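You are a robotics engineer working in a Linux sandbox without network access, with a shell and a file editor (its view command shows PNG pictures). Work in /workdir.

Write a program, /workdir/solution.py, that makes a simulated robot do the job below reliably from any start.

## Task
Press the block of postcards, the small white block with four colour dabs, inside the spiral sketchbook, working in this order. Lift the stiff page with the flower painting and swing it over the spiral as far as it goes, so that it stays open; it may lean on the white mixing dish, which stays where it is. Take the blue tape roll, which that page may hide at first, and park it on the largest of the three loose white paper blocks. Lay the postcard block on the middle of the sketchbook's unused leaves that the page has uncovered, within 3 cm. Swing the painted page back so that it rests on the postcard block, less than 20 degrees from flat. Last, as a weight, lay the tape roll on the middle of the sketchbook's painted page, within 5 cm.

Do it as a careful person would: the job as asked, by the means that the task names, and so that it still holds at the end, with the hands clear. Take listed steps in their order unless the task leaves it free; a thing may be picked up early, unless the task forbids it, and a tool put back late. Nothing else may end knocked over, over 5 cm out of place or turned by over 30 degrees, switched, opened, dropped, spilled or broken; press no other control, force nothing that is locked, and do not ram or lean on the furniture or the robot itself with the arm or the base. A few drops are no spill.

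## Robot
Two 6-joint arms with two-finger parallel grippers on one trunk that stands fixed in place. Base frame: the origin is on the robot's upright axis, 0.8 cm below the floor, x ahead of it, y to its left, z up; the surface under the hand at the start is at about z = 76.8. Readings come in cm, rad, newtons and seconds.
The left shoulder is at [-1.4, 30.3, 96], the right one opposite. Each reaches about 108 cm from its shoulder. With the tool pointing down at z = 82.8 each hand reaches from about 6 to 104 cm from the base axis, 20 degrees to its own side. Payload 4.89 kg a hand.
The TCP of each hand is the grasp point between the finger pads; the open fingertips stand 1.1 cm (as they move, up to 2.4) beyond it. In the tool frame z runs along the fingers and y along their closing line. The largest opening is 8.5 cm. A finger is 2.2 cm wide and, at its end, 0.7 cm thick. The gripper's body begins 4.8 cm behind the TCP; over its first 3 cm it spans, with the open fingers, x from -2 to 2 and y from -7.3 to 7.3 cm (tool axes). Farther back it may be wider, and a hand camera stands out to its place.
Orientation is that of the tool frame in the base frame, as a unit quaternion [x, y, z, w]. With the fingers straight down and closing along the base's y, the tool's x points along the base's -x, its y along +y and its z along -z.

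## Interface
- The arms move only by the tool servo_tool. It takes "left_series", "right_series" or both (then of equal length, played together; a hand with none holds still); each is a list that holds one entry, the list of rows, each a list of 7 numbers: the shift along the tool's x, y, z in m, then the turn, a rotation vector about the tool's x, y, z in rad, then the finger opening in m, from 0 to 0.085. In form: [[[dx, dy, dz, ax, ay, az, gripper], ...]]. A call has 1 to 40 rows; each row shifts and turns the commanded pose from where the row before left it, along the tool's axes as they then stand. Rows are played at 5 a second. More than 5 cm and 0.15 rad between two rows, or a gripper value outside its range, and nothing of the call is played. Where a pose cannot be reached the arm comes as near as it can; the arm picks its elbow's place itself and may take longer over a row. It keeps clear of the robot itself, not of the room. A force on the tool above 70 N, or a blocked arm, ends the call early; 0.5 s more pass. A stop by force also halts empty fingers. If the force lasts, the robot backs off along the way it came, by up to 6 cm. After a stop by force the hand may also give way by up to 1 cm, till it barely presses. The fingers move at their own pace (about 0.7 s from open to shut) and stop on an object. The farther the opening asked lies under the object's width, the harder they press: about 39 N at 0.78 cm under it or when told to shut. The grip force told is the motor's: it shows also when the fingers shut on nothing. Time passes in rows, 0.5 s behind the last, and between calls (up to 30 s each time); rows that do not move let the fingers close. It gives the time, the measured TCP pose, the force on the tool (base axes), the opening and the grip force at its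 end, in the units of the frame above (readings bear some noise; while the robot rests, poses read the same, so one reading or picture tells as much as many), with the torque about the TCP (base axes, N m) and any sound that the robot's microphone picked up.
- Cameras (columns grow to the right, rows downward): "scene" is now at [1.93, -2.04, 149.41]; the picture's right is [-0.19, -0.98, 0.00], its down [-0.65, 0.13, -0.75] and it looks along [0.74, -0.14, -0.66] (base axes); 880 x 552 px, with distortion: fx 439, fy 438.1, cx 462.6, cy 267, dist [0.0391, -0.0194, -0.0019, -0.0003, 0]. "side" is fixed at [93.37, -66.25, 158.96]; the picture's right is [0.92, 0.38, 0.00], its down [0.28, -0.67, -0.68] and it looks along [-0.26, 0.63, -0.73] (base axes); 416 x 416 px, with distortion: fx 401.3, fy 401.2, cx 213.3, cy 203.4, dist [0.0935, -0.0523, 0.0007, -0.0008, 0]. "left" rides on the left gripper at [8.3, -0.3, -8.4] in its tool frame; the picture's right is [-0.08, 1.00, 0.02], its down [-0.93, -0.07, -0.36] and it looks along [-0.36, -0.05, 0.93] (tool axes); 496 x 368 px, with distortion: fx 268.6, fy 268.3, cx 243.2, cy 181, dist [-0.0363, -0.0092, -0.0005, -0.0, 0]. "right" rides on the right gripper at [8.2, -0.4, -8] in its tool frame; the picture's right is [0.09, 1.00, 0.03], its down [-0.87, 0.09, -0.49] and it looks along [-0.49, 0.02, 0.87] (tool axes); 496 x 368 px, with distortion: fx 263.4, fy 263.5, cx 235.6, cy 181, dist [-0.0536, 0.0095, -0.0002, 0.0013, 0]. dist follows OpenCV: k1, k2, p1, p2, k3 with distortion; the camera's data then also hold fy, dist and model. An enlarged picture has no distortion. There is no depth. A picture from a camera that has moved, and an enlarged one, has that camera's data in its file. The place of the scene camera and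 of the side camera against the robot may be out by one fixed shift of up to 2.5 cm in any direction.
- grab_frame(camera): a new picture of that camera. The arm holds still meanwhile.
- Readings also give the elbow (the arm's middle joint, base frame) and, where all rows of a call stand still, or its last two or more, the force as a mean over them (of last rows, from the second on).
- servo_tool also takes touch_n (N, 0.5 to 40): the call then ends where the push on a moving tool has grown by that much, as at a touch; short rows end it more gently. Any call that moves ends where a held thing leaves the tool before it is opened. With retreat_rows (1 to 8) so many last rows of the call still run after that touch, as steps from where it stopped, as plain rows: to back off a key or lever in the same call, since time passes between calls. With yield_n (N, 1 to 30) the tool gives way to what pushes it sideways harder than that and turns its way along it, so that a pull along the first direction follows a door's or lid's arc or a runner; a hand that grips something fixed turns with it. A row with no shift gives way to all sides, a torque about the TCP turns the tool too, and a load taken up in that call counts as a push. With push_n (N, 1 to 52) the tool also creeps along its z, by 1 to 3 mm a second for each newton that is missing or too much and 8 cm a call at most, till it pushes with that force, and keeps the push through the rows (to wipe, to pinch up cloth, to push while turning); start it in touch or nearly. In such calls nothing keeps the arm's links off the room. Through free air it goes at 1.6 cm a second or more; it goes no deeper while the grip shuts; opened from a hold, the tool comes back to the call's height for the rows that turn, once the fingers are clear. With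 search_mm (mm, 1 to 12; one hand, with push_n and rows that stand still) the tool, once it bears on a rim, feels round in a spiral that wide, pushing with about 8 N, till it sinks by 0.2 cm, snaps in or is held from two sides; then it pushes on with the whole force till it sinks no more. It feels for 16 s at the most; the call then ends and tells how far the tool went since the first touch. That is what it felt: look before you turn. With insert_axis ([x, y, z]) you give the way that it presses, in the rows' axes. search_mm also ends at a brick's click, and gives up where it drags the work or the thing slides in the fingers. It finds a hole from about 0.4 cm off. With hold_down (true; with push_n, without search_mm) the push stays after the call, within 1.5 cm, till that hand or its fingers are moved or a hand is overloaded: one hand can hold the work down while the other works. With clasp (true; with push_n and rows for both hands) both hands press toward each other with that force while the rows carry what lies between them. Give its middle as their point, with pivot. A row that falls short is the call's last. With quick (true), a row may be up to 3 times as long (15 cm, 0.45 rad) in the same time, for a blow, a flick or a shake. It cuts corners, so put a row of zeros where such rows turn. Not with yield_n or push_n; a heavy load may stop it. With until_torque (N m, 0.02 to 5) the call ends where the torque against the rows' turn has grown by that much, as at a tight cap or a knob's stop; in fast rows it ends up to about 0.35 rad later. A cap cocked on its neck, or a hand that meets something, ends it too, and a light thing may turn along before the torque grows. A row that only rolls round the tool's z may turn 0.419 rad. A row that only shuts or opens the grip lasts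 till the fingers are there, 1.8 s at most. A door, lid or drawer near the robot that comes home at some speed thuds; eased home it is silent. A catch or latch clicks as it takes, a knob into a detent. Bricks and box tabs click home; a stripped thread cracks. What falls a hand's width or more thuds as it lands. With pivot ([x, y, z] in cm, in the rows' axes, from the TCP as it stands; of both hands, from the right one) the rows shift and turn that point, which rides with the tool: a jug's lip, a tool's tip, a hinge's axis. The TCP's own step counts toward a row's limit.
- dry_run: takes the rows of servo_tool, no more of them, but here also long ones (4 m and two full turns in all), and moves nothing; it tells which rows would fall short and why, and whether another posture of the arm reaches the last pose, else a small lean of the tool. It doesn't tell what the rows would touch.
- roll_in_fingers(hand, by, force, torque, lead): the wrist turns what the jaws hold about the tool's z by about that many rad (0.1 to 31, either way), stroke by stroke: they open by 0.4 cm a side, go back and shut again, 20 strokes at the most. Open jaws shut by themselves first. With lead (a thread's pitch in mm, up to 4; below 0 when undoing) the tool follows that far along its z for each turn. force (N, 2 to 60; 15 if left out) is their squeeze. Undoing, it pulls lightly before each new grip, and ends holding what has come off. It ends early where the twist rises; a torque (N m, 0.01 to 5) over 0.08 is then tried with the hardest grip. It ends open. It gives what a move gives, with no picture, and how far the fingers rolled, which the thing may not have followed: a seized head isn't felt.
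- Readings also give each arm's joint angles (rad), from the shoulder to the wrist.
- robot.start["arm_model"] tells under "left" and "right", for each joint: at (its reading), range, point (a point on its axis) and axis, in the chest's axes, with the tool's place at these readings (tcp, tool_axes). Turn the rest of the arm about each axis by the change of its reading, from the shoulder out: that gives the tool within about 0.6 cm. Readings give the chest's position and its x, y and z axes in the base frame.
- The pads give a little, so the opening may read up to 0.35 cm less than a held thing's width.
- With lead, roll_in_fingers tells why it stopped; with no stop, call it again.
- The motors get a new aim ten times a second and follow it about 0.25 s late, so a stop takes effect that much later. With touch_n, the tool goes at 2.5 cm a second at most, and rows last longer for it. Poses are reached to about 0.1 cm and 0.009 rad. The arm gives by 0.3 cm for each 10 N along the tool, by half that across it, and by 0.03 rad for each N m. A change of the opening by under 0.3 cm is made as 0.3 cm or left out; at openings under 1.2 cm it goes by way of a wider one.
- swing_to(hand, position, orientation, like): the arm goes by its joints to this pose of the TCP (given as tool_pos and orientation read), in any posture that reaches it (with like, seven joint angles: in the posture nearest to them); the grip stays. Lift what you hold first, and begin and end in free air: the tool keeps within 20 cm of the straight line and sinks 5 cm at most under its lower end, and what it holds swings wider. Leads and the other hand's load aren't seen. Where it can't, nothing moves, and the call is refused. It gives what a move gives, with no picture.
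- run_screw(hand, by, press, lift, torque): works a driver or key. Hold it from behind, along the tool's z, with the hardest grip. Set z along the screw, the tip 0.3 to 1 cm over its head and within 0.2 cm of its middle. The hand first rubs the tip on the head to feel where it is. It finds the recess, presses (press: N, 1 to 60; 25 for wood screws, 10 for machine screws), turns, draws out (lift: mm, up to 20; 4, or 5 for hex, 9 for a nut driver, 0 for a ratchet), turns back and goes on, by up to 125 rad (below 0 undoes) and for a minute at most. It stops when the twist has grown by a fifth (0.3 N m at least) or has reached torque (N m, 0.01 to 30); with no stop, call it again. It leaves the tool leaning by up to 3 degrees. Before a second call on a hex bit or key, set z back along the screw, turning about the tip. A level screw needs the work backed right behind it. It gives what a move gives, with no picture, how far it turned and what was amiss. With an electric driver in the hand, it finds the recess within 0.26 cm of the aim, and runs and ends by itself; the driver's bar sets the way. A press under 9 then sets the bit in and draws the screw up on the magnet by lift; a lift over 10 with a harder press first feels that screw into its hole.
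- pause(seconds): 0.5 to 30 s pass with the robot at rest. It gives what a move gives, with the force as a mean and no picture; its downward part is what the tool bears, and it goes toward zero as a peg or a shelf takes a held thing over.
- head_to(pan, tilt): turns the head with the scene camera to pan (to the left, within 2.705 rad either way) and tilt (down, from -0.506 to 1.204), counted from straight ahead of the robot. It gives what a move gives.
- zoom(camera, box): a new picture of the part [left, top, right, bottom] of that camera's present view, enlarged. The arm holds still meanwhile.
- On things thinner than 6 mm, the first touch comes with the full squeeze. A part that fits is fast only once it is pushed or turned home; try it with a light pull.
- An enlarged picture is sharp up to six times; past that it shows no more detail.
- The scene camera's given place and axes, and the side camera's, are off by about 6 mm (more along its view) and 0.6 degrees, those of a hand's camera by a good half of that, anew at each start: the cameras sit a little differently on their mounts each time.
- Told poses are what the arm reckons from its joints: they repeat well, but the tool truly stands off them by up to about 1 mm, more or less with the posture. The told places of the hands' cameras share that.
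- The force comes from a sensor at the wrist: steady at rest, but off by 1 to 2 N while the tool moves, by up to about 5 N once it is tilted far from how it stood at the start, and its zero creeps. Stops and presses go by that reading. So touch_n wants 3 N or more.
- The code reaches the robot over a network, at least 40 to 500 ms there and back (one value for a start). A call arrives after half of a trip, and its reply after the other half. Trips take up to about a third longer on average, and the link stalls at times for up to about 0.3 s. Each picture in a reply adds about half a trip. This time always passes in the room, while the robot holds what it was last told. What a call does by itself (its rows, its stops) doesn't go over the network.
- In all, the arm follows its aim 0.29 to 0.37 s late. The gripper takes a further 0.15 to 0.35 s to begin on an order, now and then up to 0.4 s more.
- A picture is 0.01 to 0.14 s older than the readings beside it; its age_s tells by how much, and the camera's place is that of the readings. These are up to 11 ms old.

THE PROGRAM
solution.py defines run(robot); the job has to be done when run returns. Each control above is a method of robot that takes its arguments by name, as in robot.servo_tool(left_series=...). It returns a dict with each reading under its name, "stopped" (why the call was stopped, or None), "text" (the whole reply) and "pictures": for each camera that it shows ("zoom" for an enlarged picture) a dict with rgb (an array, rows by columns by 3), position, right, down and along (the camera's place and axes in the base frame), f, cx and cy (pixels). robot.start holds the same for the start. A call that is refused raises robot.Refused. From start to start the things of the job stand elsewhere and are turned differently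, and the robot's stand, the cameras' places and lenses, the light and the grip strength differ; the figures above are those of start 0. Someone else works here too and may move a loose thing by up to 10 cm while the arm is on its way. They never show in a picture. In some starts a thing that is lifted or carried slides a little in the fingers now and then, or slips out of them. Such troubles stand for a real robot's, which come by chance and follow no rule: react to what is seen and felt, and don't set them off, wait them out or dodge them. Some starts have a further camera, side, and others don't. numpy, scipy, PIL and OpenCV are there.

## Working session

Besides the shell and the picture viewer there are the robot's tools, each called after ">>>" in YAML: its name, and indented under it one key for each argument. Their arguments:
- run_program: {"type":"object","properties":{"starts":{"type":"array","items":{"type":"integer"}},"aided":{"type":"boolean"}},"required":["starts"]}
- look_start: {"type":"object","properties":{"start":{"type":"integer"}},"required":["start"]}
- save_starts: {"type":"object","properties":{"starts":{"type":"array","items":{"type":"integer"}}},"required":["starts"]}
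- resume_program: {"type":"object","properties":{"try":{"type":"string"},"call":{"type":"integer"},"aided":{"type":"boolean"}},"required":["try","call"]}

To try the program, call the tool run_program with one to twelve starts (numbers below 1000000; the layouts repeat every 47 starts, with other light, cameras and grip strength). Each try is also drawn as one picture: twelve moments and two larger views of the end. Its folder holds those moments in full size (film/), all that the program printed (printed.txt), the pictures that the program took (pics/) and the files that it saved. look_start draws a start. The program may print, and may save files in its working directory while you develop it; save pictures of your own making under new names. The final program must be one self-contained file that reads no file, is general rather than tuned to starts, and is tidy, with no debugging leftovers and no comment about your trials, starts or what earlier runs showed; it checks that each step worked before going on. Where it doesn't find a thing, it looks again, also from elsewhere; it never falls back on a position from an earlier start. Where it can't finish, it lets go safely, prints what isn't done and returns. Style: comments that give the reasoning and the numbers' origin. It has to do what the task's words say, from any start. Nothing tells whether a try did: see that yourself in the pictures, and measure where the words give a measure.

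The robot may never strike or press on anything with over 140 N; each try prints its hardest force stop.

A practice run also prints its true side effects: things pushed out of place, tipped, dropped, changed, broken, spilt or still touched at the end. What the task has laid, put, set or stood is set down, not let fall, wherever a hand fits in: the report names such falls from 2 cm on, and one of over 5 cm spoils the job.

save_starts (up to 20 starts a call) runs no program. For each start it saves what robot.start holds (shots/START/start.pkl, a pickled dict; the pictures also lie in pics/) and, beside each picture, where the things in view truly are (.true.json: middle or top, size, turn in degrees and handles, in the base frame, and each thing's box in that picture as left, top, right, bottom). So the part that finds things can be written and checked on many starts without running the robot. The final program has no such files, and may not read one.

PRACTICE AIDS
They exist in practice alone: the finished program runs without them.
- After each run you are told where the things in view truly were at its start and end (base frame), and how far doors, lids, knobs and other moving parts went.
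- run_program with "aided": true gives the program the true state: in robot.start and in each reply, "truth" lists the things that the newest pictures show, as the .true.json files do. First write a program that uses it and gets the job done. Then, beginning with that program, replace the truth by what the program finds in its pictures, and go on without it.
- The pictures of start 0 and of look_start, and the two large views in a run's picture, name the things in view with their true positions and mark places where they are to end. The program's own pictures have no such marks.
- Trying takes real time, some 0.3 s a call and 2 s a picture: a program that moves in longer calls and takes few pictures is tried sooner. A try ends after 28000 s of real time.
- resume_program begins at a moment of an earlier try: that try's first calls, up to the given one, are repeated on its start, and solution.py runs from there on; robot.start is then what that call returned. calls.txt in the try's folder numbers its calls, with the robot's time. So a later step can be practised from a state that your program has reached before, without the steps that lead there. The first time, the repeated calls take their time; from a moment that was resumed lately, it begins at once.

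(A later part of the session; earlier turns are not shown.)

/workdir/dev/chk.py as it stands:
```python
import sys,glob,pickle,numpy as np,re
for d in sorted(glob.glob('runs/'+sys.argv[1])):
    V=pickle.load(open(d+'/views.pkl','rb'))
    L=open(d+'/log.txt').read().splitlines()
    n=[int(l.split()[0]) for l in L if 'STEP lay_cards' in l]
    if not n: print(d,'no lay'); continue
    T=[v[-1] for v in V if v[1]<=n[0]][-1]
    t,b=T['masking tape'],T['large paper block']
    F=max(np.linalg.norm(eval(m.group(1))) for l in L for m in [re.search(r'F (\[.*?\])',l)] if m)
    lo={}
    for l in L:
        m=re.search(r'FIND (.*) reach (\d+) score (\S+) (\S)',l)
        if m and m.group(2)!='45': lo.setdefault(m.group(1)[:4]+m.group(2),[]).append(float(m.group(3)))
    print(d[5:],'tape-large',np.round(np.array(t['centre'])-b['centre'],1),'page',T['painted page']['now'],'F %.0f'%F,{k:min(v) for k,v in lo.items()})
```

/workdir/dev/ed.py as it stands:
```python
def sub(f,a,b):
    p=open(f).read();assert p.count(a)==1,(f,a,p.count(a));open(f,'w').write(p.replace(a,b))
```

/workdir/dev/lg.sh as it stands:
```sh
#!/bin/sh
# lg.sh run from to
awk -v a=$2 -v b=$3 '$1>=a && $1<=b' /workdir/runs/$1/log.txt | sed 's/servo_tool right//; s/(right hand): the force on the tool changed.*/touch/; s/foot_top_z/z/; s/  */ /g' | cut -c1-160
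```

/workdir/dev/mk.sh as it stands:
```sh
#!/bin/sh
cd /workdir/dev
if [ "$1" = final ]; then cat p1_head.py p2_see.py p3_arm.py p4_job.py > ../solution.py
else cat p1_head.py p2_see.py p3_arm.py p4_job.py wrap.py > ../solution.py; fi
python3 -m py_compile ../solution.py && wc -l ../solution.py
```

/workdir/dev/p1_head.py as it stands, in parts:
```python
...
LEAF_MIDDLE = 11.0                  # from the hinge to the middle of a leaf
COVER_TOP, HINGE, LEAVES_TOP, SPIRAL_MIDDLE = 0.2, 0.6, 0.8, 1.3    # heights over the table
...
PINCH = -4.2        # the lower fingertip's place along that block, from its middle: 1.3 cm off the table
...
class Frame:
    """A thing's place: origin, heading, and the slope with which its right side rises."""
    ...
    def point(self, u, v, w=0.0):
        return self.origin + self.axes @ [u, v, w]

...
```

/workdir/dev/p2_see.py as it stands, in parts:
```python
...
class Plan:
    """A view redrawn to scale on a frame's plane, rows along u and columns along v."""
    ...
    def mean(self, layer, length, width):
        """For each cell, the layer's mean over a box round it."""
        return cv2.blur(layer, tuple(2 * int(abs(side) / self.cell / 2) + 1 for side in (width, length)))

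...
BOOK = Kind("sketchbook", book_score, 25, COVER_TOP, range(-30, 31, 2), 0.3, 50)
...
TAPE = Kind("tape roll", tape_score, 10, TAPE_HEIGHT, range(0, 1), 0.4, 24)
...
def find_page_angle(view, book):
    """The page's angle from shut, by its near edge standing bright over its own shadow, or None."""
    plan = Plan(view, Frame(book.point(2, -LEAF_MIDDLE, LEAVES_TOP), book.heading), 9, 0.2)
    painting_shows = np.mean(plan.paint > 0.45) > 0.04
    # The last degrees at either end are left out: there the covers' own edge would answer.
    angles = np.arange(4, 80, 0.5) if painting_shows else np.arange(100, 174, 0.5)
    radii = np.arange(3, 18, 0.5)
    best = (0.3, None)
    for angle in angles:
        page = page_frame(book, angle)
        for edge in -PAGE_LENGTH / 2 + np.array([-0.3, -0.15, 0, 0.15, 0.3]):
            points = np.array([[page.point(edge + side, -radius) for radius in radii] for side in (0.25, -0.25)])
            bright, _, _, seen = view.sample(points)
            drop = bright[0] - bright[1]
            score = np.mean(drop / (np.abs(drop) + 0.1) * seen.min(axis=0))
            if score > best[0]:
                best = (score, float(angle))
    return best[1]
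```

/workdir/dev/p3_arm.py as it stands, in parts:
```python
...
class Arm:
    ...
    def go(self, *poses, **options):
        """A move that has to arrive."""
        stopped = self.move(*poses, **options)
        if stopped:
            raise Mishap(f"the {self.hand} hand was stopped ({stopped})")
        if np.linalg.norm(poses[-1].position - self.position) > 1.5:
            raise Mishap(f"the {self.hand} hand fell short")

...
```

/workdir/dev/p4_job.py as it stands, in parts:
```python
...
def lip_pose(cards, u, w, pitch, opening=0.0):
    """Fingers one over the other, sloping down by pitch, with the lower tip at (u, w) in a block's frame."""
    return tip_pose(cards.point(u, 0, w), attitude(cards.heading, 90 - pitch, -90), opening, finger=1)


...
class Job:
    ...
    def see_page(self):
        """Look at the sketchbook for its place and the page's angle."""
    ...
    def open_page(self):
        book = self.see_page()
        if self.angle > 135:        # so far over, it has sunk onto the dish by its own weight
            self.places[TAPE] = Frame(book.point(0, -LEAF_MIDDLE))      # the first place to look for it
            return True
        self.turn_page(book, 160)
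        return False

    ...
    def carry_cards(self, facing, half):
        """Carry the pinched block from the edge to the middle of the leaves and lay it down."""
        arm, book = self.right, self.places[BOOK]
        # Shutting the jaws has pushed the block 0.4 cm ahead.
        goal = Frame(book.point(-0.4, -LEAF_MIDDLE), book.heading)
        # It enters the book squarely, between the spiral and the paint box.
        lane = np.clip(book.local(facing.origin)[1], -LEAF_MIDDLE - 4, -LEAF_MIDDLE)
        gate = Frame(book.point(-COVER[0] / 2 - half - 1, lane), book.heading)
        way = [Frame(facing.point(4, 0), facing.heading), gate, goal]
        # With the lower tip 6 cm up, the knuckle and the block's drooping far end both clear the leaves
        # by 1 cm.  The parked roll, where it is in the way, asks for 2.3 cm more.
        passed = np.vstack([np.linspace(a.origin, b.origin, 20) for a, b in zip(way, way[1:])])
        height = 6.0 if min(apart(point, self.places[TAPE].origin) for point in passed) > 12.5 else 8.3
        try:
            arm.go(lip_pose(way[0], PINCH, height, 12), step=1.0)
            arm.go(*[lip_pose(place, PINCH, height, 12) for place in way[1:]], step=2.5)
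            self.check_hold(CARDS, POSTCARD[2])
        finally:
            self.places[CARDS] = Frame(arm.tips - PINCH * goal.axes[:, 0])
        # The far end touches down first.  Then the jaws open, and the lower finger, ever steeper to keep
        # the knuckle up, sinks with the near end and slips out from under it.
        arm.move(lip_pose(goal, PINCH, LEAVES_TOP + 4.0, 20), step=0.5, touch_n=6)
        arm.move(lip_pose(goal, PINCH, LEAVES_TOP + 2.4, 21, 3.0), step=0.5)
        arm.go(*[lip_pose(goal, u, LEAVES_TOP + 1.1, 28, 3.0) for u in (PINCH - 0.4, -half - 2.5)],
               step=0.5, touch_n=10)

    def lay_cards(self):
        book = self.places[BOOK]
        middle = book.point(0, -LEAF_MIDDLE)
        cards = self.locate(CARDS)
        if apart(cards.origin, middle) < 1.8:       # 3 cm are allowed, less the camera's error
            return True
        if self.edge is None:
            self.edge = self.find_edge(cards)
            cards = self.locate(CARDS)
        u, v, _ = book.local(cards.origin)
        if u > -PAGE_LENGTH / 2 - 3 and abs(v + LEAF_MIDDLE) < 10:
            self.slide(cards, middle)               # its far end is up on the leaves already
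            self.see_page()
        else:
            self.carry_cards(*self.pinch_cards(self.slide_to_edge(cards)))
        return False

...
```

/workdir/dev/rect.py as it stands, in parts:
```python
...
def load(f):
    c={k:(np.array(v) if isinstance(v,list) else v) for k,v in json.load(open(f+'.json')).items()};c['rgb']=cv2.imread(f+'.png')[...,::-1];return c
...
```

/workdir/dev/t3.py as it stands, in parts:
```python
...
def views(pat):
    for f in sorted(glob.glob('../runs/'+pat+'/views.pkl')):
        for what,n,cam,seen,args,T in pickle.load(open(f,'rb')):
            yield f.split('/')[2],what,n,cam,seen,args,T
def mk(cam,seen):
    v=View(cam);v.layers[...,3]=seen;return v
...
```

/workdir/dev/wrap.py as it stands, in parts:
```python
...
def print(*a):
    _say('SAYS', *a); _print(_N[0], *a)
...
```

>>> save_starts:
  starts: [1060,1061,1062,1063,1064,1065,1066,1067,1068,1069,1070,1071,1072,1073,1074,1075,1076,1077,1078,1079]

```text
shots/1060: start.pkl, pics/000_scene.true.json, pics/000_right.true.json, pics/000_left.true.json, pics/000_side.true.json
shots/1061: start.pkl, pics/000_scene.true.json, pics/000_right.true.json, pics/000_left.true.json, pics/000_side.true.json
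shots/1062: start.pkl, pics/000_scene.true.json, pics/000_right.true.json, pics/000_left.true.json, pics/000_side.true.json
shots/1063: start.pkl, pics/000_scene.true.json, pics/000_right.true.json, pics/000_left.true.json, pics/000_side.true.json
shots/1064: start.pkl, pics/000_scene.true.json, pics/000_right.true.json, pics/000_left.true.json, pics/000_side.true.json
shots/1065: start.pkl, pics/000_scene.true.json, pics/000_right.true.json, pics/000_left.true.json, pics/000_side.true.json
shots/1066: start.pkl, pics/000_scene.true.json, pics/000_right.true.json, pics/000_left.true.json, pics/000_side.true.json
shots/1067: start.pkl, pics/000_scene.true.json, pics/000_right.true.json, pics/000_left.true.json, pics/000_side.true.json
shots/1068: start.pkl, pics/000_scene.true.json, pics/000_right.true.json, pics/000_left.true.json, pics/000_side.true.json
shots/1069: start.pkl, pics/000_scene.true.json, pics/000_right.true.json, pics/000_left.true.json, pics/000_side.true.json
shots/1070: start.pkl, pics/000_scene.true.json, pics/000_right.true.json, pics/000_left.true.json, pics/000_side.true.json
shots/1071: start.pkl, pics/000_scene.true.json, pics/000_right.true.json, pics/000_left.true.json, pics/000_side.true.json
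shots/1072: start.pkl, pics/000_scene.true.json, pics/000_right.true.json, pics/000_left.true.json, pics/000_side.true.json
shots/1073: start.pkl, pics/000_scene.true.json, pics/000_right.true.json, pics/000_left.true.json, pics/000_side.true.json
shots/1074: start.pkl, pics/000_scene.true.json, pics/000_right.true.json, pics/000_left.true.json, pics/000_side.true.json
shots/1075: start.pkl, pics/000_scene.true.json, pics/000_right.true.json, pics/000_left.true.json, pics/000_side.true.json
shots/1076: start.pkl, pics/000_scene.true.json, pics/000_right.true.json, pics/000_left.true.json, pics/000_side.true.json
shots/1077: start.pkl, pics/000_scene.true.json, pics/000_right.true.json, pics/000_left.true.json, pics/000_side.true.json
shots/1078: start.pkl, pics/000_scene.true.json, pics/000_right.true.json, pics/000_left.true.json, pics/000_side.true.json
shots/1079: start.pkl, pics/000_scene.true.json, pics/000_right.true.json, pics/000_left.true.json, pics/000_side.true.json
```

>>> save_starts:
  starts: [1080,1081,1082,1083,1084,1085,1086,1087,1088,1089,1090,1091,1092,1093,1094,1095,1096,1097,1098,1099]

```text
shots/1080: start.pkl, pics/000_scene.true.json, pics/000_right.true.json, pics/000_left.true.json, pics/000_side.true.json
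shots/1081: start.pkl, pics/000_scene.true.json, pics/000_right.true.json, pics/000_left.true.json, pics/000_side.true.json
shots/1082: start.pkl, pics/000_scene.true.json, pics/000_right.true.json, pics/000_left.true.json, pics/000_side.true.json
shots/1083: start.pkl, pics/000_scene.true.json, pics/000_right.true.json, pics/000_left.true.json, pics/000_side.true.json
shots/1084: start.pkl, pics/000_scene.true.json, pics/000_right.true.json, pics/000_left.true.json, pics/000_side.true.json
shots/1085: start.pkl, pics/000_scene.true.json, pics/000_right.true.json, pics/000_left.true.json, pics/000_side.true.json
shots/1086: start.pkl, pics/000_scene.true.json, pics/000_right.true.json, pics/000_left.true.json, pics/000_side.true.json
shots/1087: start.pkl, pics/000_scene.true.json, pics/000_right.true.json, pics/000_left.true.json, pics/000_side.true.json
shots/1088: start.pkl, pics/000_scene.true.json, pics/000_right.true.json, pics/000_left.true.json, pics/000_side.true.json
shots/1089: start.pkl, pics/000_scene.true.json, pics/000_right.true.json, pics/000_left.true.json, pics/000_side.true.json
shots/1090: start.pkl, pics/000_scene.true.json, pics/000_right.true.json, pics/000_left.true.json, pics/000_side.true.json
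shots/1091: start.pkl, pics/000_scene.true.json, pics/000_right.true.json, pics/000_left.true.json, pics/000_side.true.json
shots/1092: start.pkl, pics/000_scene.true.json, pics/000_right.true.json, pics/000_left.true.json, pics/000_side.true.json
shots/1093: start.pkl, pics/000_scene.true.json, pics/000_right.true.json, pics/000_left.true.json, pics/000_side.true.json
shots/1094: start.pkl, pics/000_scene.true.json, pics/000_right.true.json, pics/000_left.true.json, pics/000_side.true.json
shots/1095: start.pkl, pics/000_scene.true.json, pics/000_right.true.json, pics/000_left.true.json, pics/000_side.true.json
shots/1096: start.pkl, pics/000_scene.true.json, pics/000_right.true.json, pics/000_left.true.json, pics/000_side.true.json
shots/1097: start.pkl, pics/000_scene.true.json, pics/000_right.true.json, pics/000_left.true.json, pics/000_side.true.json
shots/1098: start.pkl, pics/000_scene.true.json, pics/000_right.true.json, pics/000_left.true.json, pics/000_side.true.json
shots/1099: start.pkl, pics/000_scene.true.json, pics/000_right.true.json, pics/000_left.true.json, pics/000_side.true.json
```

```bash
cd /workdir; cat > dev/expo.py <<'E'
import glob,pickle,numpy as np,cv2
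R=[]
for f in glob.glob('shots/*/start.pkl'):
    s=int(f.split('/')[1]);st=pickle.load(open(f,'rb'));r=[s]
    for c in('right','scene'):
        im=st['pictures'][c]['rgb'].astype('f4');g=im.mean(2)
        top=g>=np.percentile(g,70)
        w=np.median(im[top],axis=0)
        n=np.median(np.abs(g-cv2.blur(g,(5,5)))[top])
        sharp=np.percentile(np.abs(cv2.Laplacian(g,-1)),99.7)/np.percentile(np.abs(cv2.Laplacian(cv2.GaussianBlur(g,(0,0),1.5),-1)),99.7)
        r+=[w.mean(),(im.min(2)>250).mean(),np.log(w[0]/w[2]),n,sharp]
    R.append(r)
R=np.array(R)
for i,n in enumerate(['rW','rSat','rCast','rNoise','rSharp','sW','sSat','sCast','sNoise','sSharp'],1):
    o=R[np.argsort(R[:,i])]
    print(n,'low',[(int(a[0]),round(float(a[i]),2)) for a in o[:4]],'high',[(int(a[0]),round(float(a[i]),2)) for a in o[::-1][:7]])
E
python3 dev/expo.py
```

```text
rW low [(22, 157.33), (1047, 160.0), (1012, 162.67), (1023, 163.0)] high [(28, 255.0), (1026, 255.0), (1057, 255.0), (0, 255.0), (1032, 255.0), (27, 255.0), (1079, 254.33)]
rSat low [(1009, 0.0), (1046, 0.0), (1040, 0.0), (1095, 0.0)] high [(0, 0.47), (1057, 0.43), (28, 0.33), (1026, 0.33), (1032, 0.3), (27, 0.29), (1079, 0.21)]
rCast low [(1092, -0.17), (35, -0.15), (1070, -0.13), (1005, -0.12)] high [(1000, 0.17), (1019, 0.16), (1039, 0.16), (1046, 0.14), (30, 0.14), (14, 0.13), (51, 0.13)]
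rNoise low [(1057, 0.21), (27, 0.23), (0, 0.25), (1079, 0.25)] high [(8, 1.93), (1045, 1.73), (1008, 1.73), (1056, 1.71), (1058, 1.68), (1009, 1.65), (1044, 1.64)]
rSharp low [(23, 2.73), (1098, 2.77), (1010, 2.83), (30, 2.93)] high [(1000, 9.97), (1023, 9.2), (6, 9.19), (1005, 9.17), (36, 9.15), (1077, 8.91), (1007, 8.85)]
sW low [(1044, 139.0), (1031, 143.67), (1049, 145.0), (1020, 153.0)] high [(1076, 254.67), (27, 254.33), (1032, 254.0), (1054, 251.67), (0, 249.0), (1088, 245.0), (1071, 244.67)]
sSat low [(1096, 0.0), (1009, 0.0), (1078, 0.0), (1030, 0.0)] high [(27, 0.2), (1032, 0.19), (1076, 0.17), (1054, 0.14), (1088, 0.09), (1071, 0.08), (16, 0.06)]
sCast low [(1041, -0.16), (25, -0.14), (1056, -0.14), (35, -0.14)] high [(1081, 0.23), (2, 0.16), (1016, 0.15), (1055, 0.15), (1057, 0.15), (1008, 0.15), (1060, 0.15)]
sNoise low [(1076, 0.35), (1054, 0.36), (27, 0.4), (1039, 0.53)] high [(1072, 1.97), (1075, 1.91), (1091, 1.89), (1062, 1.84), (35, 1.83), (1080, 1.81), (13, 1.81)]
sSharp low [(9, 4.64), (13, 4.69), (1032, 4.7), (1039, 4.81)] high [(5, 10.06), (1077, 9.96), (1018, 9.84), (1014, 9.79), (10, 9.74), (1001, 9.66), (1089, 9.62)]
```

>>> run_program:
  starts: [1057,1026,1032,1079,1076,1098,1044,1092,1000,1081]
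  aided: true

```text
start 1057: the program ran to its end; ended at 266 s after 99 calls; force stops 0; side effects: none; picture: runs/027_start1057/film.png
truly, at the start (base frame, cm): painted page middle [95.8, -15.0, 82.7], turned to 28.2 degrees (shut 0.0, open 180.0); masking tape middle [95.6, -15.5, 78.7], turned -93.0 degrees; large paper block middle [63.4, 11.3, 77.2], turned -27.0 degrees; postcard block middle [63.4, -16.0, 77.0], turned -93.0 degrees; sketchbook middle [95.8, -16.0, 77.5], turned -92.0 degrees; white paint pan middle [83.1, -46.8, 77.4], turned -98.0 degrees; forest green paint pan middle [83.7, -42.4, 77.4], turned -98.0 degrees; ochre yellow paint pan middle [84.3, -37.9, 77.4], turned -98.0 degrees; blue grey paint pan middle [85.7, -47.4, 77.4], turned -98.0 degrees; pine green paint pan middle [86.4, -42.9, 77.4], turned -98.0 degrees; lemon yellow paint pan middle [87.0, -38.2, 77.4], turned -98.0 degrees; crimson paint pan middle [84.9, -33.5, 77.4], turned -98.0 degrees; raw umber paint pan middle [88.4, -47.7, 77.4], turned -98.0 degrees; black paint pan middle [89.1, -43.3, 77.4], turned -98.0 degrees; rose madder paint pan middle [87.6, -33.8, 77.4], turned -98.0 degrees; olive green paint pan middle [89.7, -38.8, 77.4], turned -98.0 degrees
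truly, at the end (base frame, cm): painted page middle [96.0, -16.3, 79.0], turned to 8.2 degrees (shut 0.0, open 180.0); masking tape middle [95.4, -16.5, 80.4], turned -87.0 degrees; large paper block middle [63.4, 11.3, 77.2], turned -27.0 degrees; postcard block middle [95.1, -16.0, 77.8], turned -92.0 degrees; sketchbook middle [96.0, -16.0, 77.5], turned -92.0 degrees
truly, parts that move: painted page turns from 0 (shut) to 180 (open) degrees: 28.2 at the start, 8.2 to 162.1 on the way, 8.2 at the end; sketchbook cover turns from 0 (shut) to 180 (open) degrees: 180 at the start, 180 to 180 on the way, 180 at the end
99 The postcard block is pressed in the sketchbook, under the tape roll.

start 1026: the program ran to its end; ended at 294 s after 109 calls; force stops 0; side effects: none; picture: runs/027_start1026/film.png
truly, at the start (base frame, cm): painted page middle [99.2, -0.7, 82.3], turned to 28.2 degrees (shut 0.0, open 180.0); masking tape middle [99.0, -1.3, 78.3], turned -87.0 degrees; large paper block middle [69.6, 12.2, 76.8], turned -114.0 degrees; postcard block middle [64.7, -13.5, 76.6], turned -87.0 degrees; sketchbook middle [99.2, -1.7, 77.2], turned -86.0 degrees
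truly, at the end (base frame, cm): painted page middle [99.4, -2.0, 78.6], turned to 7.8 degrees (shut 0.0, open 180.0); masking tape middle [99.5, -2.5, 79.9], turned -86.0 degrees; large paper block middle [69.6, 12.2, 76.8], turned -114.0 degrees; postcard block middle [98.5, -2.3, 77.4], turned -85.0 degrees; sketchbook middle [99.4, -1.7, 77.2], turned -86.0 degrees
truly, parts that move: painted page turns from 0 (shut) to 180 (open) degrees: 28.2 at the start, 7.7 to 157.9 on the way, 7.8 at the end; sketchbook cover turns from 0 (shut) to 180 (open) degrees: 180 at the start, 180 to 180 on the way, 180 at the end
67 Once more, because the right hand was stopped (stopped in row 15 (right hand): the held thing left the tool; the commanded pose is now the measured one).
109 The postcard block is pressed in the sketchbook, under the tape roll.

start 1032: the program ran to its end; ended at 247 s after 90 calls; force stops 0; side effects: none; picture: runs/027_start1032/film.png
truly, at the start (base frame, cm): painted page middle [95.3, -21.0, 82.8], turned to 28.2 degrees (shut 0.0, open 180.0); masking tape middle [95.1, -21.5, 78.8], turned -95.0 degrees; large paper block middle [69.2, 9.3, 77.3], turned -162.0 degrees; postcard block middle [54.6, -20.5, 77.1], turned -95.0 degrees; sketchbook middle [95.2, -22.0, 77.6], turned -94.0 degrees
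truly, at the end (base frame, cm): painted page middle [95.3, -22.3, 79.1], turned to 7.8 degrees (shut 0.0, open 180.0); masking tape middle [95.0, -22.5, 80.4], turned -93.0 degrees; large paper block middle [69.2, 9.3, 77.3], turned -162.0 degrees; postcard block middle [94.7, -22.3, 77.9], turned -94.0 degrees; sketchbook middle [95.3, -22.0, 77.6], turned -94.0 degrees
truly, parts that move: painted page turns from 0 (shut) to 180 (open) degrees: 28.2 at the start, 7.8 to 158.6 on the way, 7.8 at the end; sketchbook cover turns from 0 (shut) to 180 (open) degrees: 180 at the start, 180 to 180 on the way, 180 at the end
90 The postcard block is pressed in the sketchbook, under the tape roll.

start 1079: the program ran to its end; ended at 232 s after 90 calls; force stops 0; side effects: none; picture: runs/027_start1079/film.png
truly, at the start (base frame, cm): painted page middle [95.3, -21.0, 82.8], turned to 28.2 degrees (shut 0.0, open 180.0); masking tape middle [95.1, -21.5, 78.8], turned -95.0 degrees; large paper block middle [69.2, 9.3, 77.3], turned -162.0 degrees; postcard block middle [54.6, -20.5, 77.1], turned -95.0 degrees; sketchbook middle [95.2, -22.0, 77.6], turned -94.0 degrees
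truly, at the end (base frame, cm): painted page middle [95.5, -22.2, 79.0], turned to 7.6 degrees (shut 0.0, open 180.0); masking tape middle [94.9, -23.1, 80.4], turned -88.0 degrees; large paper block middle [69.2, 9.3, 77.3], turned -162.0 degrees; postcard block middle [95.0, -22.5, 77.9], turned -94.0 degrees; sketchbook middle [95.5, -22.0, 77.6], turned -94.0 degrees
truly, parts that move: painted page turns from 0 (shut) to 180 (open) degrees: 28.2 at the start, 7.5 to 158.6 on the way, 7.6 at the end; sketchbook cover turns from 0 (shut) to 180 (open) degrees: 180 at the start, 180 to 180 on the way, 180 at the end
90 The postcard block is pressed in the sketchbook, under the tape roll.

start 1076: the program ran to its end; ended at 371 s after 154 calls; force stops 0; side effects: none; picture: runs/027_start1076/film.png
truly, at the start (base frame, cm): painted page middle [90.3, -14.5, 81.8], turned to 28.2 degrees (shut 0.0, open 180.0); masking tape middle [90.0, -15.0, 77.8], turned -95.0 degrees; large paper block middle [65.9, 16.9, 76.3], turned -3.0 degrees; postcard block middle [51.0, -15.8, 76.1], turned -95.0 degrees; sketchbook middle [90.2, -15.5, 76.7], turned -95.0 degrees
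truly, at the end (base frame, cm): painted page middle [90.4, -15.7, 78.1], turned to 7.9 degrees (shut 0.0, open 180.0); masking tape middle [90.1, -15.5, 79.4], turned -117.0 degrees; large paper block middle [65.9, 16.9, 76.3], turned -3.0 degrees; postcard block middle [90.0, -15.8, 76.9], turned -93.0 degrees; sketchbook middle [90.4, -15.5, 76.7], turned -95.0 degrees
truly, parts that move: painted page turns from 0 (shut) to 180 (open) degrees: 28.2 at the start, 7.8 to 159.2 on the way, 7.9 at the end; sketchbook cover turns from 0 (shut) to 180 (open) degrees: 180 at the start, 180 to 180 on the way, 180 at the end
65 Once more, because the right hand was stopped (stopped in row 8 (right hand): the held thing left the tool; the commanded pose is now the measured one).
101 Once more, because the right hand was stopped (stopped in row 16 (right hand): the held thing left the tool; the commanded pose is now the measured one).
133 Once more, because the right hand was stopped (stopped in row 14 (right hand): the held thing left the tool; the commanded pose is now the measured one).
154 The postcard block is pressed in the sketchbook, under the tape roll.

start 1098: the program ran to its end; ended at 260 s after 104 calls; force stops 0; side effects: none; picture: runs/027_start1098/film.png
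truly, at the start (base frame, cm): painted page middle [93.8, -20.4, 82.1], turned to 28.2 degrees (shut 0.0, open 180.0); masking tape middle [93.6, -20.9, 78.1], turned -96.0 degrees; large paper block middle [60.9, -3.2, 76.6], turned 2.0 degrees; postcard block middle [69.7, -24.7, 76.4], turned -96.0 degrees; sketchbook middle [93.8, -21.4, 77.0], turned -95.0 degrees
truly, at the end (base frame, cm): painted page middle [94.0, -21.6, 78.6], turned to 8.6 degrees (shut 0.0, open 180.0); masking tape middle [93.6, -21.0, 79.8], turned -94.0 degrees; large paper block middle [60.9, -3.2, 76.6], turned 2.0 degrees; postcard block middle [93.5, -21.2, 77.3], turned -94.0 degrees; sketchbook middle [94.0, -21.4, 77.0], turned -94.0 degrees
truly, parts that move: painted page turns from 0 (shut) to 180 (open) degrees: 28.2 at the start, 8.5 to 156.3 on the way, 8.6 at the end; sketchbook cover turns from 0 (shut) to 180 (open) degrees: 180 at the start, 180 to 180 on the way, 180 at the end
104 The postcard block is pressed in the sketchbook, under the tape roll.

start 1044: the program ran to its end; ended at 261 s after 104 calls; force stops 0; side effects: none; picture: runs/027_start1044/film.png
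truly, at the start (base frame, cm): painted page middle [91.1, -3.2, 82.3], turned to 28.2 degrees (shut 0.0, open 180.0); masking tape middle [91.0, -3.8, 78.3], turned -86.0 degrees; large paper block middle [52.0, 15.2, 76.8], turned -106.0 degrees; postcard block middle [68.7, -16.2, 76.7], turned -86.0 degrees; sketchbook middle [91.2, -4.2, 77.2], turned -86.0 degrees
truly, at the end (base frame, cm): painted page middle [91.4, -4.5, 78.7], turned to 8.1 degrees (shut 0.0, open 180.0); masking tape middle [91.5, -4.0, 79.9], turned -94.0 degrees; large paper block middle [52.0, 15.2, 76.8], turned -106.0 degrees; postcard block middle [91.2, -4.4, 77.5], turned -86.0 degrees; sketchbook middle [91.4, -4.2, 77.2], turned -86.0 degrees
truly, parts that move: painted page turns from 0 (shut) to 180 (open) degrees: 28.2 at the start, 8.1 to 160.7 on the way, 8.1 at the end; sketchbook cover turns from 0 (shut) to 180 (open) degrees: 180 at the start, 180 to 180 on the way, 180 at the end
104 The postcard block is pressed in the sketchbook, under the tape roll.

start 1092: the program ran to its end; ended at 273 s after 105 calls; force stops 0; side effects: none; picture: runs/027_start1092/film.png
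truly, at the start (base frame, cm): painted page middle [92.3, -11.5, 81.4], turned to 28.2 degrees (shut 0.0, open 180.0); masking tape middle [92.1, -12.1, 77.4], turned -89.0 degrees; large paper block middle [60.6, 13.4, 75.9], turned -57.0 degrees; postcard block middle [64.9, -19.4, 75.7], turned -89.0 degrees; sketchbook middle [92.3, -12.5, 76.3], turned -88.0 degrees
truly, at the end (base frame, cm): painted page middle [92.5, -12.8, 77.7], turned to 7.6 degrees (shut 0.0, open 180.0); masking tape middle [92.7, -13.0, 79.0], turned -97.0 degrees; large paper block middle [60.6, 13.3, 75.9], turned -57.0 degrees; postcard block middle [92.1, -13.0, 76.6], turned -88.0 degrees; sketchbook middle [92.5, -12.5, 76.3], turned -88.0 degrees
truly, parts that move: painted page turns from 0 (shut) to 180 (open) degrees: 28.2 at the start, 7.6 to 155.8 on the way, 7.6 at the end; sketchbook cover turns from 0 (shut) to 180 (open) degrees: 180 at the start, 180 to 180 on the way, 180 at the end
23 Once more, because a finger came down on top of the tape roll.
105 The postcard block is pressed in the sketchbook, under the tape roll.

start 1000: the program ran to its end; ended at 253 s after 90 calls; force stops 0; side effects: none; picture: runs/027_start1000/film.png
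truly, at the start (base frame, cm): painted page middle [94.4, -23.1, 82.4], turned to 28.2 degrees (shut 0.0, open 180.0); masking tape middle [94.1, -23.7, 78.4], turned -96.0 degrees; large paper block middle [65.2, -10.5, 76.9], turned -92.0 degrees; postcard block middle [52.9, -26.7, 76.8], turned -96.0 degrees; sketchbook middle [94.3, -24.2, 77.3], turned -95.0 degrees; ochre yellow paint pan middle [81.6, -45.4, 77.2], turned -101.0 degrees
truly, at the end (base frame, cm): painted page middle [94.5, -24.4, 78.6], turned to 7.1 degrees (shut 0.0, open 180.0); masking tape middle [94.4, -24.8, 79.9], turned -95.0 degrees; large paper block middle [65.2, -10.5, 76.9], turned -92.0 degrees; postcard block middle [93.8, -25.0, 77.6], turned -95.0 degrees; sketchbook middle [94.5, -24.1, 77.3], turned -95.0 degrees
truly, parts that move: painted page turns from 0 (shut) to 180 (open) degrees: 28.2 at the start, 7.1 to 157.6 on the way, 7.1 at the end; sketchbook cover turns from 0 (shut) to 180 (open) degrees: 180 at the start, 180 to 180 on the way, 180 at the end
90 The postcard block is pressed in the sketchbook, under the tape roll.

start 1081: the program ran to its end; ended at 424 s after 166 calls; force stops 0; side effects: sketchbook was pushed out of place; eraser was pushed out of place; picture: runs/027_start1081/film.png
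truly, at the start (base frame, cm): painted page middle [93.2, -14.8, 82.9], turned to 28.2 degrees (shut 0.0, open 180.0); masking tape middle [93.0, -15.4, 78.9], turned -91.0 degrees; large paper block middle [62.2, 5.3, 77.4], turned -132.0 degrees; postcard block middle [59.3, -27.2, 77.2], turned -91.0 degrees; sketchbook middle [93.2, -15.9, 77.8], turned -90.0 degrees
truly, at the end (base frame, cm): painted page middle [103.7, -13.7, 79.3], turned to 8.3 degrees (shut 0.0, open 180.0); masking tape middle [103.5, -13.6, 80.6], turned -89.0 degrees; large paper block middle [62.2, 5.3, 77.4], turned -132.0 degrees; postcard block middle [103.6, -13.4, 78.0], turned -81.0 degrees; sketchbook middle [103.6, -13.4, 77.8], turned -81.0 degrees
truly, parts that move: painted page turns from 0 (shut) to 180 (open) degrees: 28.2 at the start, 8.3 to 158 on the way, 8.3 at the end; sketchbook cover turns from 0 (shut) to 180 (open) degrees: 180 at the start, 180 to 180 on the way, 180 at the end
65 Once more, because the right hand was stopped (stopped in row 11 (right hand): the held thing left the tool; the commanded pose is now the measured one).
145 Once more, because the right hand was stopped (stopped in row 7 (right hand): the held thing left the tool; the commanded pose is now the measured one).
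166 The postcard block is pressed in the sketchbook, under the tape roll.
```

```bash
cd /workdir; python3 dev/chk.py '022*'
```

```text
(no output)
```

```bash
cd /workdir; python3 dev/chk.py '027*'; dev/lg.sh 027_start1081 64 100 | grep -v 'painted page'
```

```text
027_start1000 tape-large [-0.2 -0.7  1.8] page 157.6 F 10 {'larg13': 0.95, 'sket13': 0.66, 'tape13': 0.72, 'post13': 0.85, 'post6': 0.74}
027_start1026 tape-large [ 0.2 -0.6  1.8] page 157.9 F 11 {'larg13': 0.9, 'sket13': 0.63, 'tape13': 0.68, 'post13': 0.62, 'post6': 0.66}
027_start1032 tape-large [-0.1 -0.3  1.8] page 158.6 F 9 {'larg13': 0.63, 'sket13': 0.6, 'tape13': 0.72, 'post13': 0.73, 'post6': 0.49}
027_start1044 tape-large [0.6 0.4 1.8] page 160.7 F 12 {'larg13': 0.93, 'sket13': 0.65, 'tape13': 0.73, 'post13': 0.85, 'post6': 0.73}
027_start1057 tape-large [-0.4 -0.3  1.8] page 162.1 F 9 {'larg13': 0.87, 'sket13': 0.66, 'tape13': 0.72, 'post13': 0.67, 'post6': 0.72}
027_start1076 tape-large [ 0.  -0.1  1.8] page 159.2 F 10 {'larg13': 0.67, 'sket13': 0.64, 'tape13': 0.73, 'post13': 0.81, 'post6': 0.57}
027_start1079 tape-large [-0.1 -0.7  1.8] page 158.6 F 9 {'larg13': 0.62, 'sket13': 0.61, 'tape13': 0.68, 'post13': 0.77, 'post6': 0.56}
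027_start1081 tape-large [-0.1  0.   1.8] page 158.0 F 13 {'larg13': 0.93, 'sket13': 0.55, 'tape13': 0.68, 'post13': 0.59, 'post6': 0.73}
027_start1092 tape-large [ 0.  -0.6  1.8] page 155.8 F 10 {'larg13': 0.85, 'sket13': 0.57, 'tape13': 0.69, 'post13': 0.74, 'post6': 0.7}
027_start1098 tape-large [-0.3  0.4  1.8] page 156.3 F 12 {'larg13': 0.71, 'sket13': 0.59, 'tape13': 0.73, 'post13': 0.79, 'post6': 0.61}
 64 t 166.8 [46.38, -22.4, 83.3] F [-3.6, -7.1, 1.7] op 0.8 {} 
 64 postcard block moved [3.2 0.1 2.1] to [53.0, -22.1, 81.4] {'yaw': -88.0, 'tilt': 17, 'z': [78.9, 83.8]}
 65 t 169.7 [68.24, -19.2, 83.38] F [-4.2, -7.3, 2.7] op 0.0 {} in row 11 (right hand): the held thing left the tool; the commanded 
 65 postcard block moved [24.5 2.8 -1.4] to [77.5, -19.3, 80.0] {'yaw': -89.0, 'tilt': 23, 'z': [76.8, 83.3]}
 65 sketchbook moved [5.7 1.3 0. ] to [98.9, -14.6, 77.8] {'yaw': -85.0, 'tilt': 0, 'z': [76.8, 78.7]}
 65 SAYS Once more, because the right hand was stopped (stopped in row 11 (right hand): the held thing left the tool; the commanded pose is now the measured one
 66 t 171.6 [68.25, -19.2, 83.39] F [-2.7, -7.0, 3.0] op 4.52 {} 
 66 postcard block moved [-0.6 -0.1 -2.8] to [76.9, -19.4, 77.2] {'yaw': -88.0, 'tilt': 0, 'z': [76.8, 77.6]}
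 67 t 174.5 [63.33, -19.29, 83.38] F [-2.2, -7.1, 3.2] op 4.52 {} 
 68 t 177.2 [58.02, -20.99, 110.02] F [-2.1, -6.6, 2.4] op 4.52 {} 
 69 swing_to right t 182.1 [58.01, -20.98, 109.98] F [-0.4, 0.2, -0.9] op 4.52 {} 
 70 t 184.8 [75.47, -18.82, 93.33] F [-0.5, -0.9, -0.6] op 8.52 {} 
 71 FIND postcard block reach 13 score 0.89 [ 76.9 -19.2 76.8] err [-0. 0.2] 1.3
 72 t 187.4 [77.5, -19.54, 82.29] F [-0.4, -0.5, 0.3] op 5.0 {} 
 73 t 190.8 [77.56, -19.59, 79.69] F [0.5, -0.8, 0.6] op 5.0 {'touch_n': 4} in row 13 touch
 74 STILL True
 75 t 197.0 [91.19, -16.92, 79.66] F [-7.3, -0.5, 10.6] op 5.16 {'push_n': 9} 
 75 postcard block moved [5.5 0.3 0. ] to [82.4, -19.1, 77.2] {'yaw': -80.0, 'tilt': 0, 'z': [76.8, 77.6]}
 75 sketchbook moved [4.7 1.1 0. ] to [103.6, -13.5, 77.8] {'yaw': -81.0, 'tilt': 0, 'z': [76.8, 78.7]}
 76 t 199.0 [91.36, -16.96, 81.36] F [-1.1, -0.3, -0.8] op 5.0 {} 
 77 t 202.3 [68.77, -4.8, 108.63] F [-1.4, -1.8, 1.0] op 8.52 {} 
 78 FIND sketchbook reach 13 score 0.55 [101.9 -2.5 76.8] err [-0. 0.4] 0.7
 79 t 205.4 [77.99, -6.25, 108.58] F [-1.4, -2.3, 0.8] op 8.52 {} 
 80 FIND sketchbook reach 13 score 0.58 [101.8 -2.7 76.8] err [-0.1 0.2] 0.7
 80 ANGLE 158.0 true 158.0
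 81 t 209.4 [89.9, -16.38, 93.32] F [0.1, 0.0, -0.2] op 8.52 {} 
 82 FIND postcard block reach 13 score 0.59 [ 82.5 -19.1 76.8] err [ 0.1 -0. ] 2.5
 83 t 212.3 [83.06, -18.79, 93.31] F [-0.2, -0.7, -1.3] op 8.52 {} 
 84 FIND postcard block reach 13 score 0.79 [ 82.3 -19. 76.8] err [-0.1 0.1] 0.8
 85 t 215.0 [85.77, -18.93, 82.29] F [-0.4, -0.6, -0.3] op 5.0 {} 
 86 t 218.5 [85.76, -18.98, 79.68] F [0.2, -0.1, 0.9] op 5.04 {'touch_n': 4} in row 13 touch
 87 STILL True
 88 t 225.1 [71.95, -18.95, 79.69] F [3.4, 0.4, 10.1] op 5.12 {'push_n': 9} 
 88 postcard block moved [-12.6 0.1 0. ] to [69.8, -19.0, 77.2] {'yaw': -81.0, 'tilt': 0, 'z': [76.8, 77.6]}
 89 t 227.0 [71.72, -18.95, 81.12] F [-0.5, -0.3, -0.2] op 5.0 {} 
 90 t 229.5 [70.34, -18.62, 93.26] F [0.8, -0.4, -0.6] op 8.52 {} 
 91 FIND postcard block reach 13 score 0.89 [ 69.7 -18.9 76.8] err [0.1 0.1] 1.2
 92 t 232.1 [73.04, -18.78, 82.28] F [-0.7, -0.5, -0.4] op 5.0 {} 
 93 t 235.5 [73.05, -18.8, 79.71] F [-0.4, 0.4, 0.1] op 5.0 {'touch_n': 4} in row 13 touch
 94 STILL True
 95 t 242.2 [59.19, -18.78, 79.67] F [3.4, -0.4, 8.5] op 5.08 {'push_n': 9} 
 95 postcard block moved [-12.5 0.1 0. ] to [57.1, -18.9, 77.2] {'yaw': -82.0, 'tilt': 0, 'z': [76.8, 77.6]}
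 96 t 244.1 [58.94, -18.79, 81.26] F [0.2, -0.4, -0.9] op 5.0 {} 
 97 t 246.7 [57.76, -18.51, 93.29] F [0.2, -0.1, -0.3] op 8.52 {} 
 98 FIND postcard block reach 13 score 0.89 [ 57. -18.7 76.8] err [-0. 0.2] 0.5
 99 t 249.5 [59.81, -18.81, 82.17] F [-0.2, -0.6, -0.2] op 5.0 {} 
100 t 252.9 [59.88, -18.8, 79.68] F [0.6, -0.7, 0.1] op 5.0 {'touch_n': 4} in row 13 touch
```

```bash
cd /workdir; for r in 1076 1026; do echo $r; dev/lg.sh 027_start$r 64 122 | grep -E 'postcard block moved|sketchbook moved|SAYS|push_n' | cut -c1-130; done; dev/lg.sh 027_start1081 101 135 | grep -E 'postcard block moved|sketchbook moved|SAYS|push_n'
```

```text
1076
 64 postcard block moved [ 3.1 -0.3 2.1] to [49.7, -15.6, 80.3] {'yaw': -95.0, 'tilt': 17, 'z': [77.9, 82.7]}
 65 postcard block moved [16. -1.2 -4.2] to [65.7, -16.8, 76.1] {'yaw': -93.0, 'tilt': 0, 'z': [75.7, 76.5]}
 65 SAYS Once more, because the right hand was stopped (stopped in row 8 (right hand): the held thing left the tool; the commanded
 75 t 187.1 [55.46, -15.6, 78.63] F [1.9, 0.4, 6.1] op 5.04 {'push_n': 9} 
 75 postcard block moved [-12.3 1.2 0. ] to [53.4, -15.6, 76.1] {'yaw': -93.0, 'tilt': 0, 'z': [75.7, 76.5]}
 82 t 200.5 [48.67, -14.91, 78.62] F [2.6, 0.4, 8.7] op 5.04 {'push_n': 9} 
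 82 postcard block moved [-6.8 0.7 0. ] to [46.6, -14.9, 76.1] {'yaw': -92.0, 'tilt': 0, 'z': [75.7, 76.5]}
 89 t 211.8 [47.83, -15.0, 78.6] F [3.9, 0.0, 8.6] op 5.04 {'push_n': 9} 
 89 postcard block moved [-0.7 0.1 0. ] to [45.8, -14.8, 76.1] {'yaw': -92.0, 'tilt': 0, 'z': [75.7, 76.5]}
 98 postcard block moved [0.6 0. 1.5] to [46.3, -14.8, 77.6] {'yaw': -92.0, 'tilt': 11, 'z': [75.7, 79.4]}
 99 postcard block moved [0.5 0. 0.6] to [46.8, -14.8, 78.2] {'yaw': -92.0, 'tilt': 16, 'z': [75.7, 80.6]}
100 postcard block moved [3.2 0. 2. ] to [50.0, -14.8, 80.2] {'yaw': -92.0, 'tilt': 18, 'z': [77.6, 82.7]}
101 postcard block moved [37.8 -1.1 -3.3] to [87.8, -15.9, 76.9] {'yaw': -94.0, 'tilt': 0, 'z': [76.5, 77.3]}
101 SAYS Once more, because the right hand was stopped (stopped in row 16 (right hand): the held thing left the tool; the commande
111 t 265.2 [91.73, -15.86, 79.42] F [-4.1, 0.8, 8.6] op 5.07 {'push_n': 9} 
111 postcard block moved [2. 0.1 0. ] to [89.8, -15.8, 76.9] {'yaw': -93.0, 'tilt': 0, 'z': [76.5, 77.3]}
1026
 64 postcard block moved [0.5 0. 1.6] to [56.2, -13.9, 78.2] {'yaw': -87.0, 'tilt': 12, 'z': [76.2, 80.1]}
 65 postcard block moved [0.5 0.1 0.6] to [56.7, -13.8, 78.8] {'yaw': -87.0, 'tilt': 17, 'z': [76.2, 81.3]}
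 66 postcard block moved [3.2 0.2 2.1] to [59.9, -13.6, 80.9] {'yaw': -86.0, 'tilt': 17, 'z': [78.5, 83.3]}
 67 postcard block moved [30.8 8.6 -3.5] to [90.7, -5.0, 77.4] {'yaw': -86.0, 'tilt': 0, 'z': [77.0, 77.8]}
 67 SAYS Once more, because the right hand was stopped (stopped in row 15 (right hand): the held thing left the tool; the commande
 77 t 197.5 [99.47, -3.04, 80.13] F [-5.1, -1.2, 9.1] op 4.63 {'push_n': 9} 
 77 postcard block moved [7.7 2.7 0. ] to [98.4, -2.3, 77.4] {'yaw': -85.0, 'tilt': 0, 'z': [77.0, 77.8]}
109 SAYS The postcard block is pressed in the sketchbook, under the tape roll.
102 t 257.5 [51.7, -18.8, 79.69] F [3.1, -0.3, 8.8] op 5.08 {'push_n': 9} 
102 postcard block moved [-7.4 0. 0. ] to [49.6, -18.9, 77.2] {'yaw': -83.0, 'tilt': 0, 'z': [76.8, 77.6]}
109 t 270.6 [50.81, -18.65, 79.67] F [4.0, -1.0, 8.9] op 5.08 {'push_n': 9} 
109 postcard block moved [-0.7 0. 0. ] to [48.8, -18.9, 77.2] {'yaw': -83.0, 'tilt': 0, 'z': [76.8, 77.6]}
118 postcard block moved [0.5 0.1 1.5] to [49.3, -18.8, 78.7] {'yaw': -83.0, 'tilt': 11, 'z': [76.8, 80.5]}
119 postcard block moved [0.5 0.1 0.6] to [49.8, -18.7, 79.3] {'yaw': -83.0, 'tilt': 16, 'z': [76.8, 81.7]}
120 postcard block moved [3.3 0.5 2. ] to [53.1, -18.2, 81.3] {'yaw': -83.0, 'tilt': 17, 'z': [78.9, 83.7]}
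121 postcard block moved [50.5 4.7 0.1] to [103.6, -13.5, 81.4] {'yaw': -81.0, 'tilt': 17, 'z': [78.9, 83.8]}
122 postcard block moved [ 0. 0. -1.1] to [103.6, -13.5, 80.3] {'yaw': -80.0, 'tilt': 18, 'z': [77.6, 83.0]}
123 postcard block moved [ 0.2 0.1 -0.7] to [103.8, -13.4, 79.6] {'yaw': -80.0, 'tilt': 12, 'z': [77.6, 81.6]}
124 postcard block moved [-0.2 -0.1 -1.6] to [103.6, -13.5, 78.0] {'yaw': -80.0, 'tilt': 0, 'z': [77.6, 78.4]}
```

```bash
cd /workdir/dev; sed -n 1,25p t3.py; cat > t6.py <<'E'
from t3 import *
A={}
for run,what,n,cam,seen,args,T in views('02*'):
    if what=='angle':
        v=mk(cam,seen);book=Frame(*args)
        plan=Plan(v,Frame(book.point(2,-LEAF_MIDDLE,LEAVES_TOP),book.heading),9,.2)
        a=T['painted page']['now']
        A.setdefault('open' if a>90 else 'prop' if a>20 else 'shut',[]).append((round(float(np.mean(plan.paint>.45)),3),run[-9:],n))
for k,v in A.items(): print(k,len(v),sorted(v)[:4],sorted(v)[-4:])
E
python3 t6.py; cd ..; for d in runs/019* runs/02*_start*; do grep -A3 'op 0\.[78][0-9]* {}' $d/log.txt | grep 'postcard block moved' | sed -n 2p | sed -E "s|.*moved \[([^]]*)\].*|$d \1|"; done | awk '$4>3'
```

```text
# replay the logged finds of some runs with the present code
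import sys,pickle,glob
exec(open('p1_head.py').read()+open('p2_see.py').read())
np.set_printoptions(precision=1,suppress=True,linewidth=200)
bm=best_match;S=[0]
def best_match(*a):
    r=bm(*a);S[0]=r[0];return r
K={k.name:k for k in(BOOK,CARDS,LARGE,TAPE)}
def views(pat):
    for f in sorted(glob.glob('../runs/'+pat+'/views.pkl')):
        for what,n,cam,seen,args,T in pickle.load(open(f,'rb')):
            yield f.split('/')[2],what,n,cam,seen,args,T
def mk(cam,seen):
    v=View(cam);v.layers[...,3]=seen;return v
def tbook(T): return Frame(np.r_[T['painted page']['pivot'][:2],T['sketchbook']['foot_top_z'][0]],T['sketchbook']['yaw']+90)
if __name__=='__main__':
  for run,what,n,cam,seen,args,T in views(sys.argv[1]):
    if what!='find' or sys.argv[2] not in args[0]:continue
    k=K[args[0]];f=find(mk(cam,seen),k._replace(enough=-2),*args[1:],tbook(T) if T and k is LARGE else None)
    c=0 if not T else T['painted page']['pivot'] if k is BOOK else T[{'tape roll':'masking tape'}.get(k.name,k.name)]['centre']
    print(run,n,args[2],'%.2f'%S[0],(f.origin-c)[:2])
prop 34 [(0.067, '1_start28', 12), (0.081, '1_start23', 12), (0.085, '1_start32', 12), (0.087, '0_start22', 12)] [(0.144, '1_start37', 12), (0.145, '0_start12', 12), (0.149, '1_start34', 12), (0.152, '1_start36', 12)]
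open 71 [(0.0, '0_start11', 17), (0.0, '0_start12', 17), (0.0, '0_start14', 17), (0.0, '0_start15', 17)] [(0.01, 'start1057', 76), (0.011, '1_start34', 74), (0.011, 'start1000', 67), (0.012, '0_start14', 74)]
shut 106 [(0.059, '1_start23', 94), (0.061, '1_start28', 94), (0.067, 'start1098', 101), (0.07, 'start1032', 87)] [(0.144, 'start1076', 123), (0.145, '1_start34', 81), (0.145, 'start1076', 125), (0.146, '1_start34', 79)]
```

```bash
cd /workdir/dev; python3 - <<'E'
from ed import sub
sub('p2_see.py', "    painting_shows = np.mean(plan.paint > 0.45) > 0.04\n",
 "    painting_shows = np.mean(plan.paint > 0.45) > 0.03      # the flowers cover a tenth, the four dabs a hundredth\n")
sub('p4_job.py', '''            arm.go(lip_pose(way[0], PINCH, height, 12), step=1.0)
            arm.go(*[lip_pose(place, PINCH, height, 12) for place in way[1:]], step=2.5)
''', '''            # A block that slips out is pushed ahead for the half second that the hand takes to stop.
            # At 4 cm a second it cannot shove the light sketchbook by more than 2 cm.
            arm.go(*[lip_pose(place, PINCH, height, 12) for place in way], step=0.8)
''')
sub('p4_job.py', '''    def lay_cards(self):
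        book = self.places[BOOK]
''', '''    def lay_cards(self):
        if not self.open_page():                    # which also finds the book anew, should it have been nudged
            return False
        book = self.places[BOOK]
''')
sub('p4_job.py', '''            self.see_page()
        else:''', '''        else:''')
sub('p4_job.py', '''            self.places[TAPE] = Frame(book.point(0, -LEAF_MIDDLE))      # the first place to look for it''',
'''            self.places.setdefault(TAPE, Frame(book.point(0, -LEAF_MIDDLE)))    # the first place to look for it''')
E
./mk.sh
```

```text
978 ../solution.py
```

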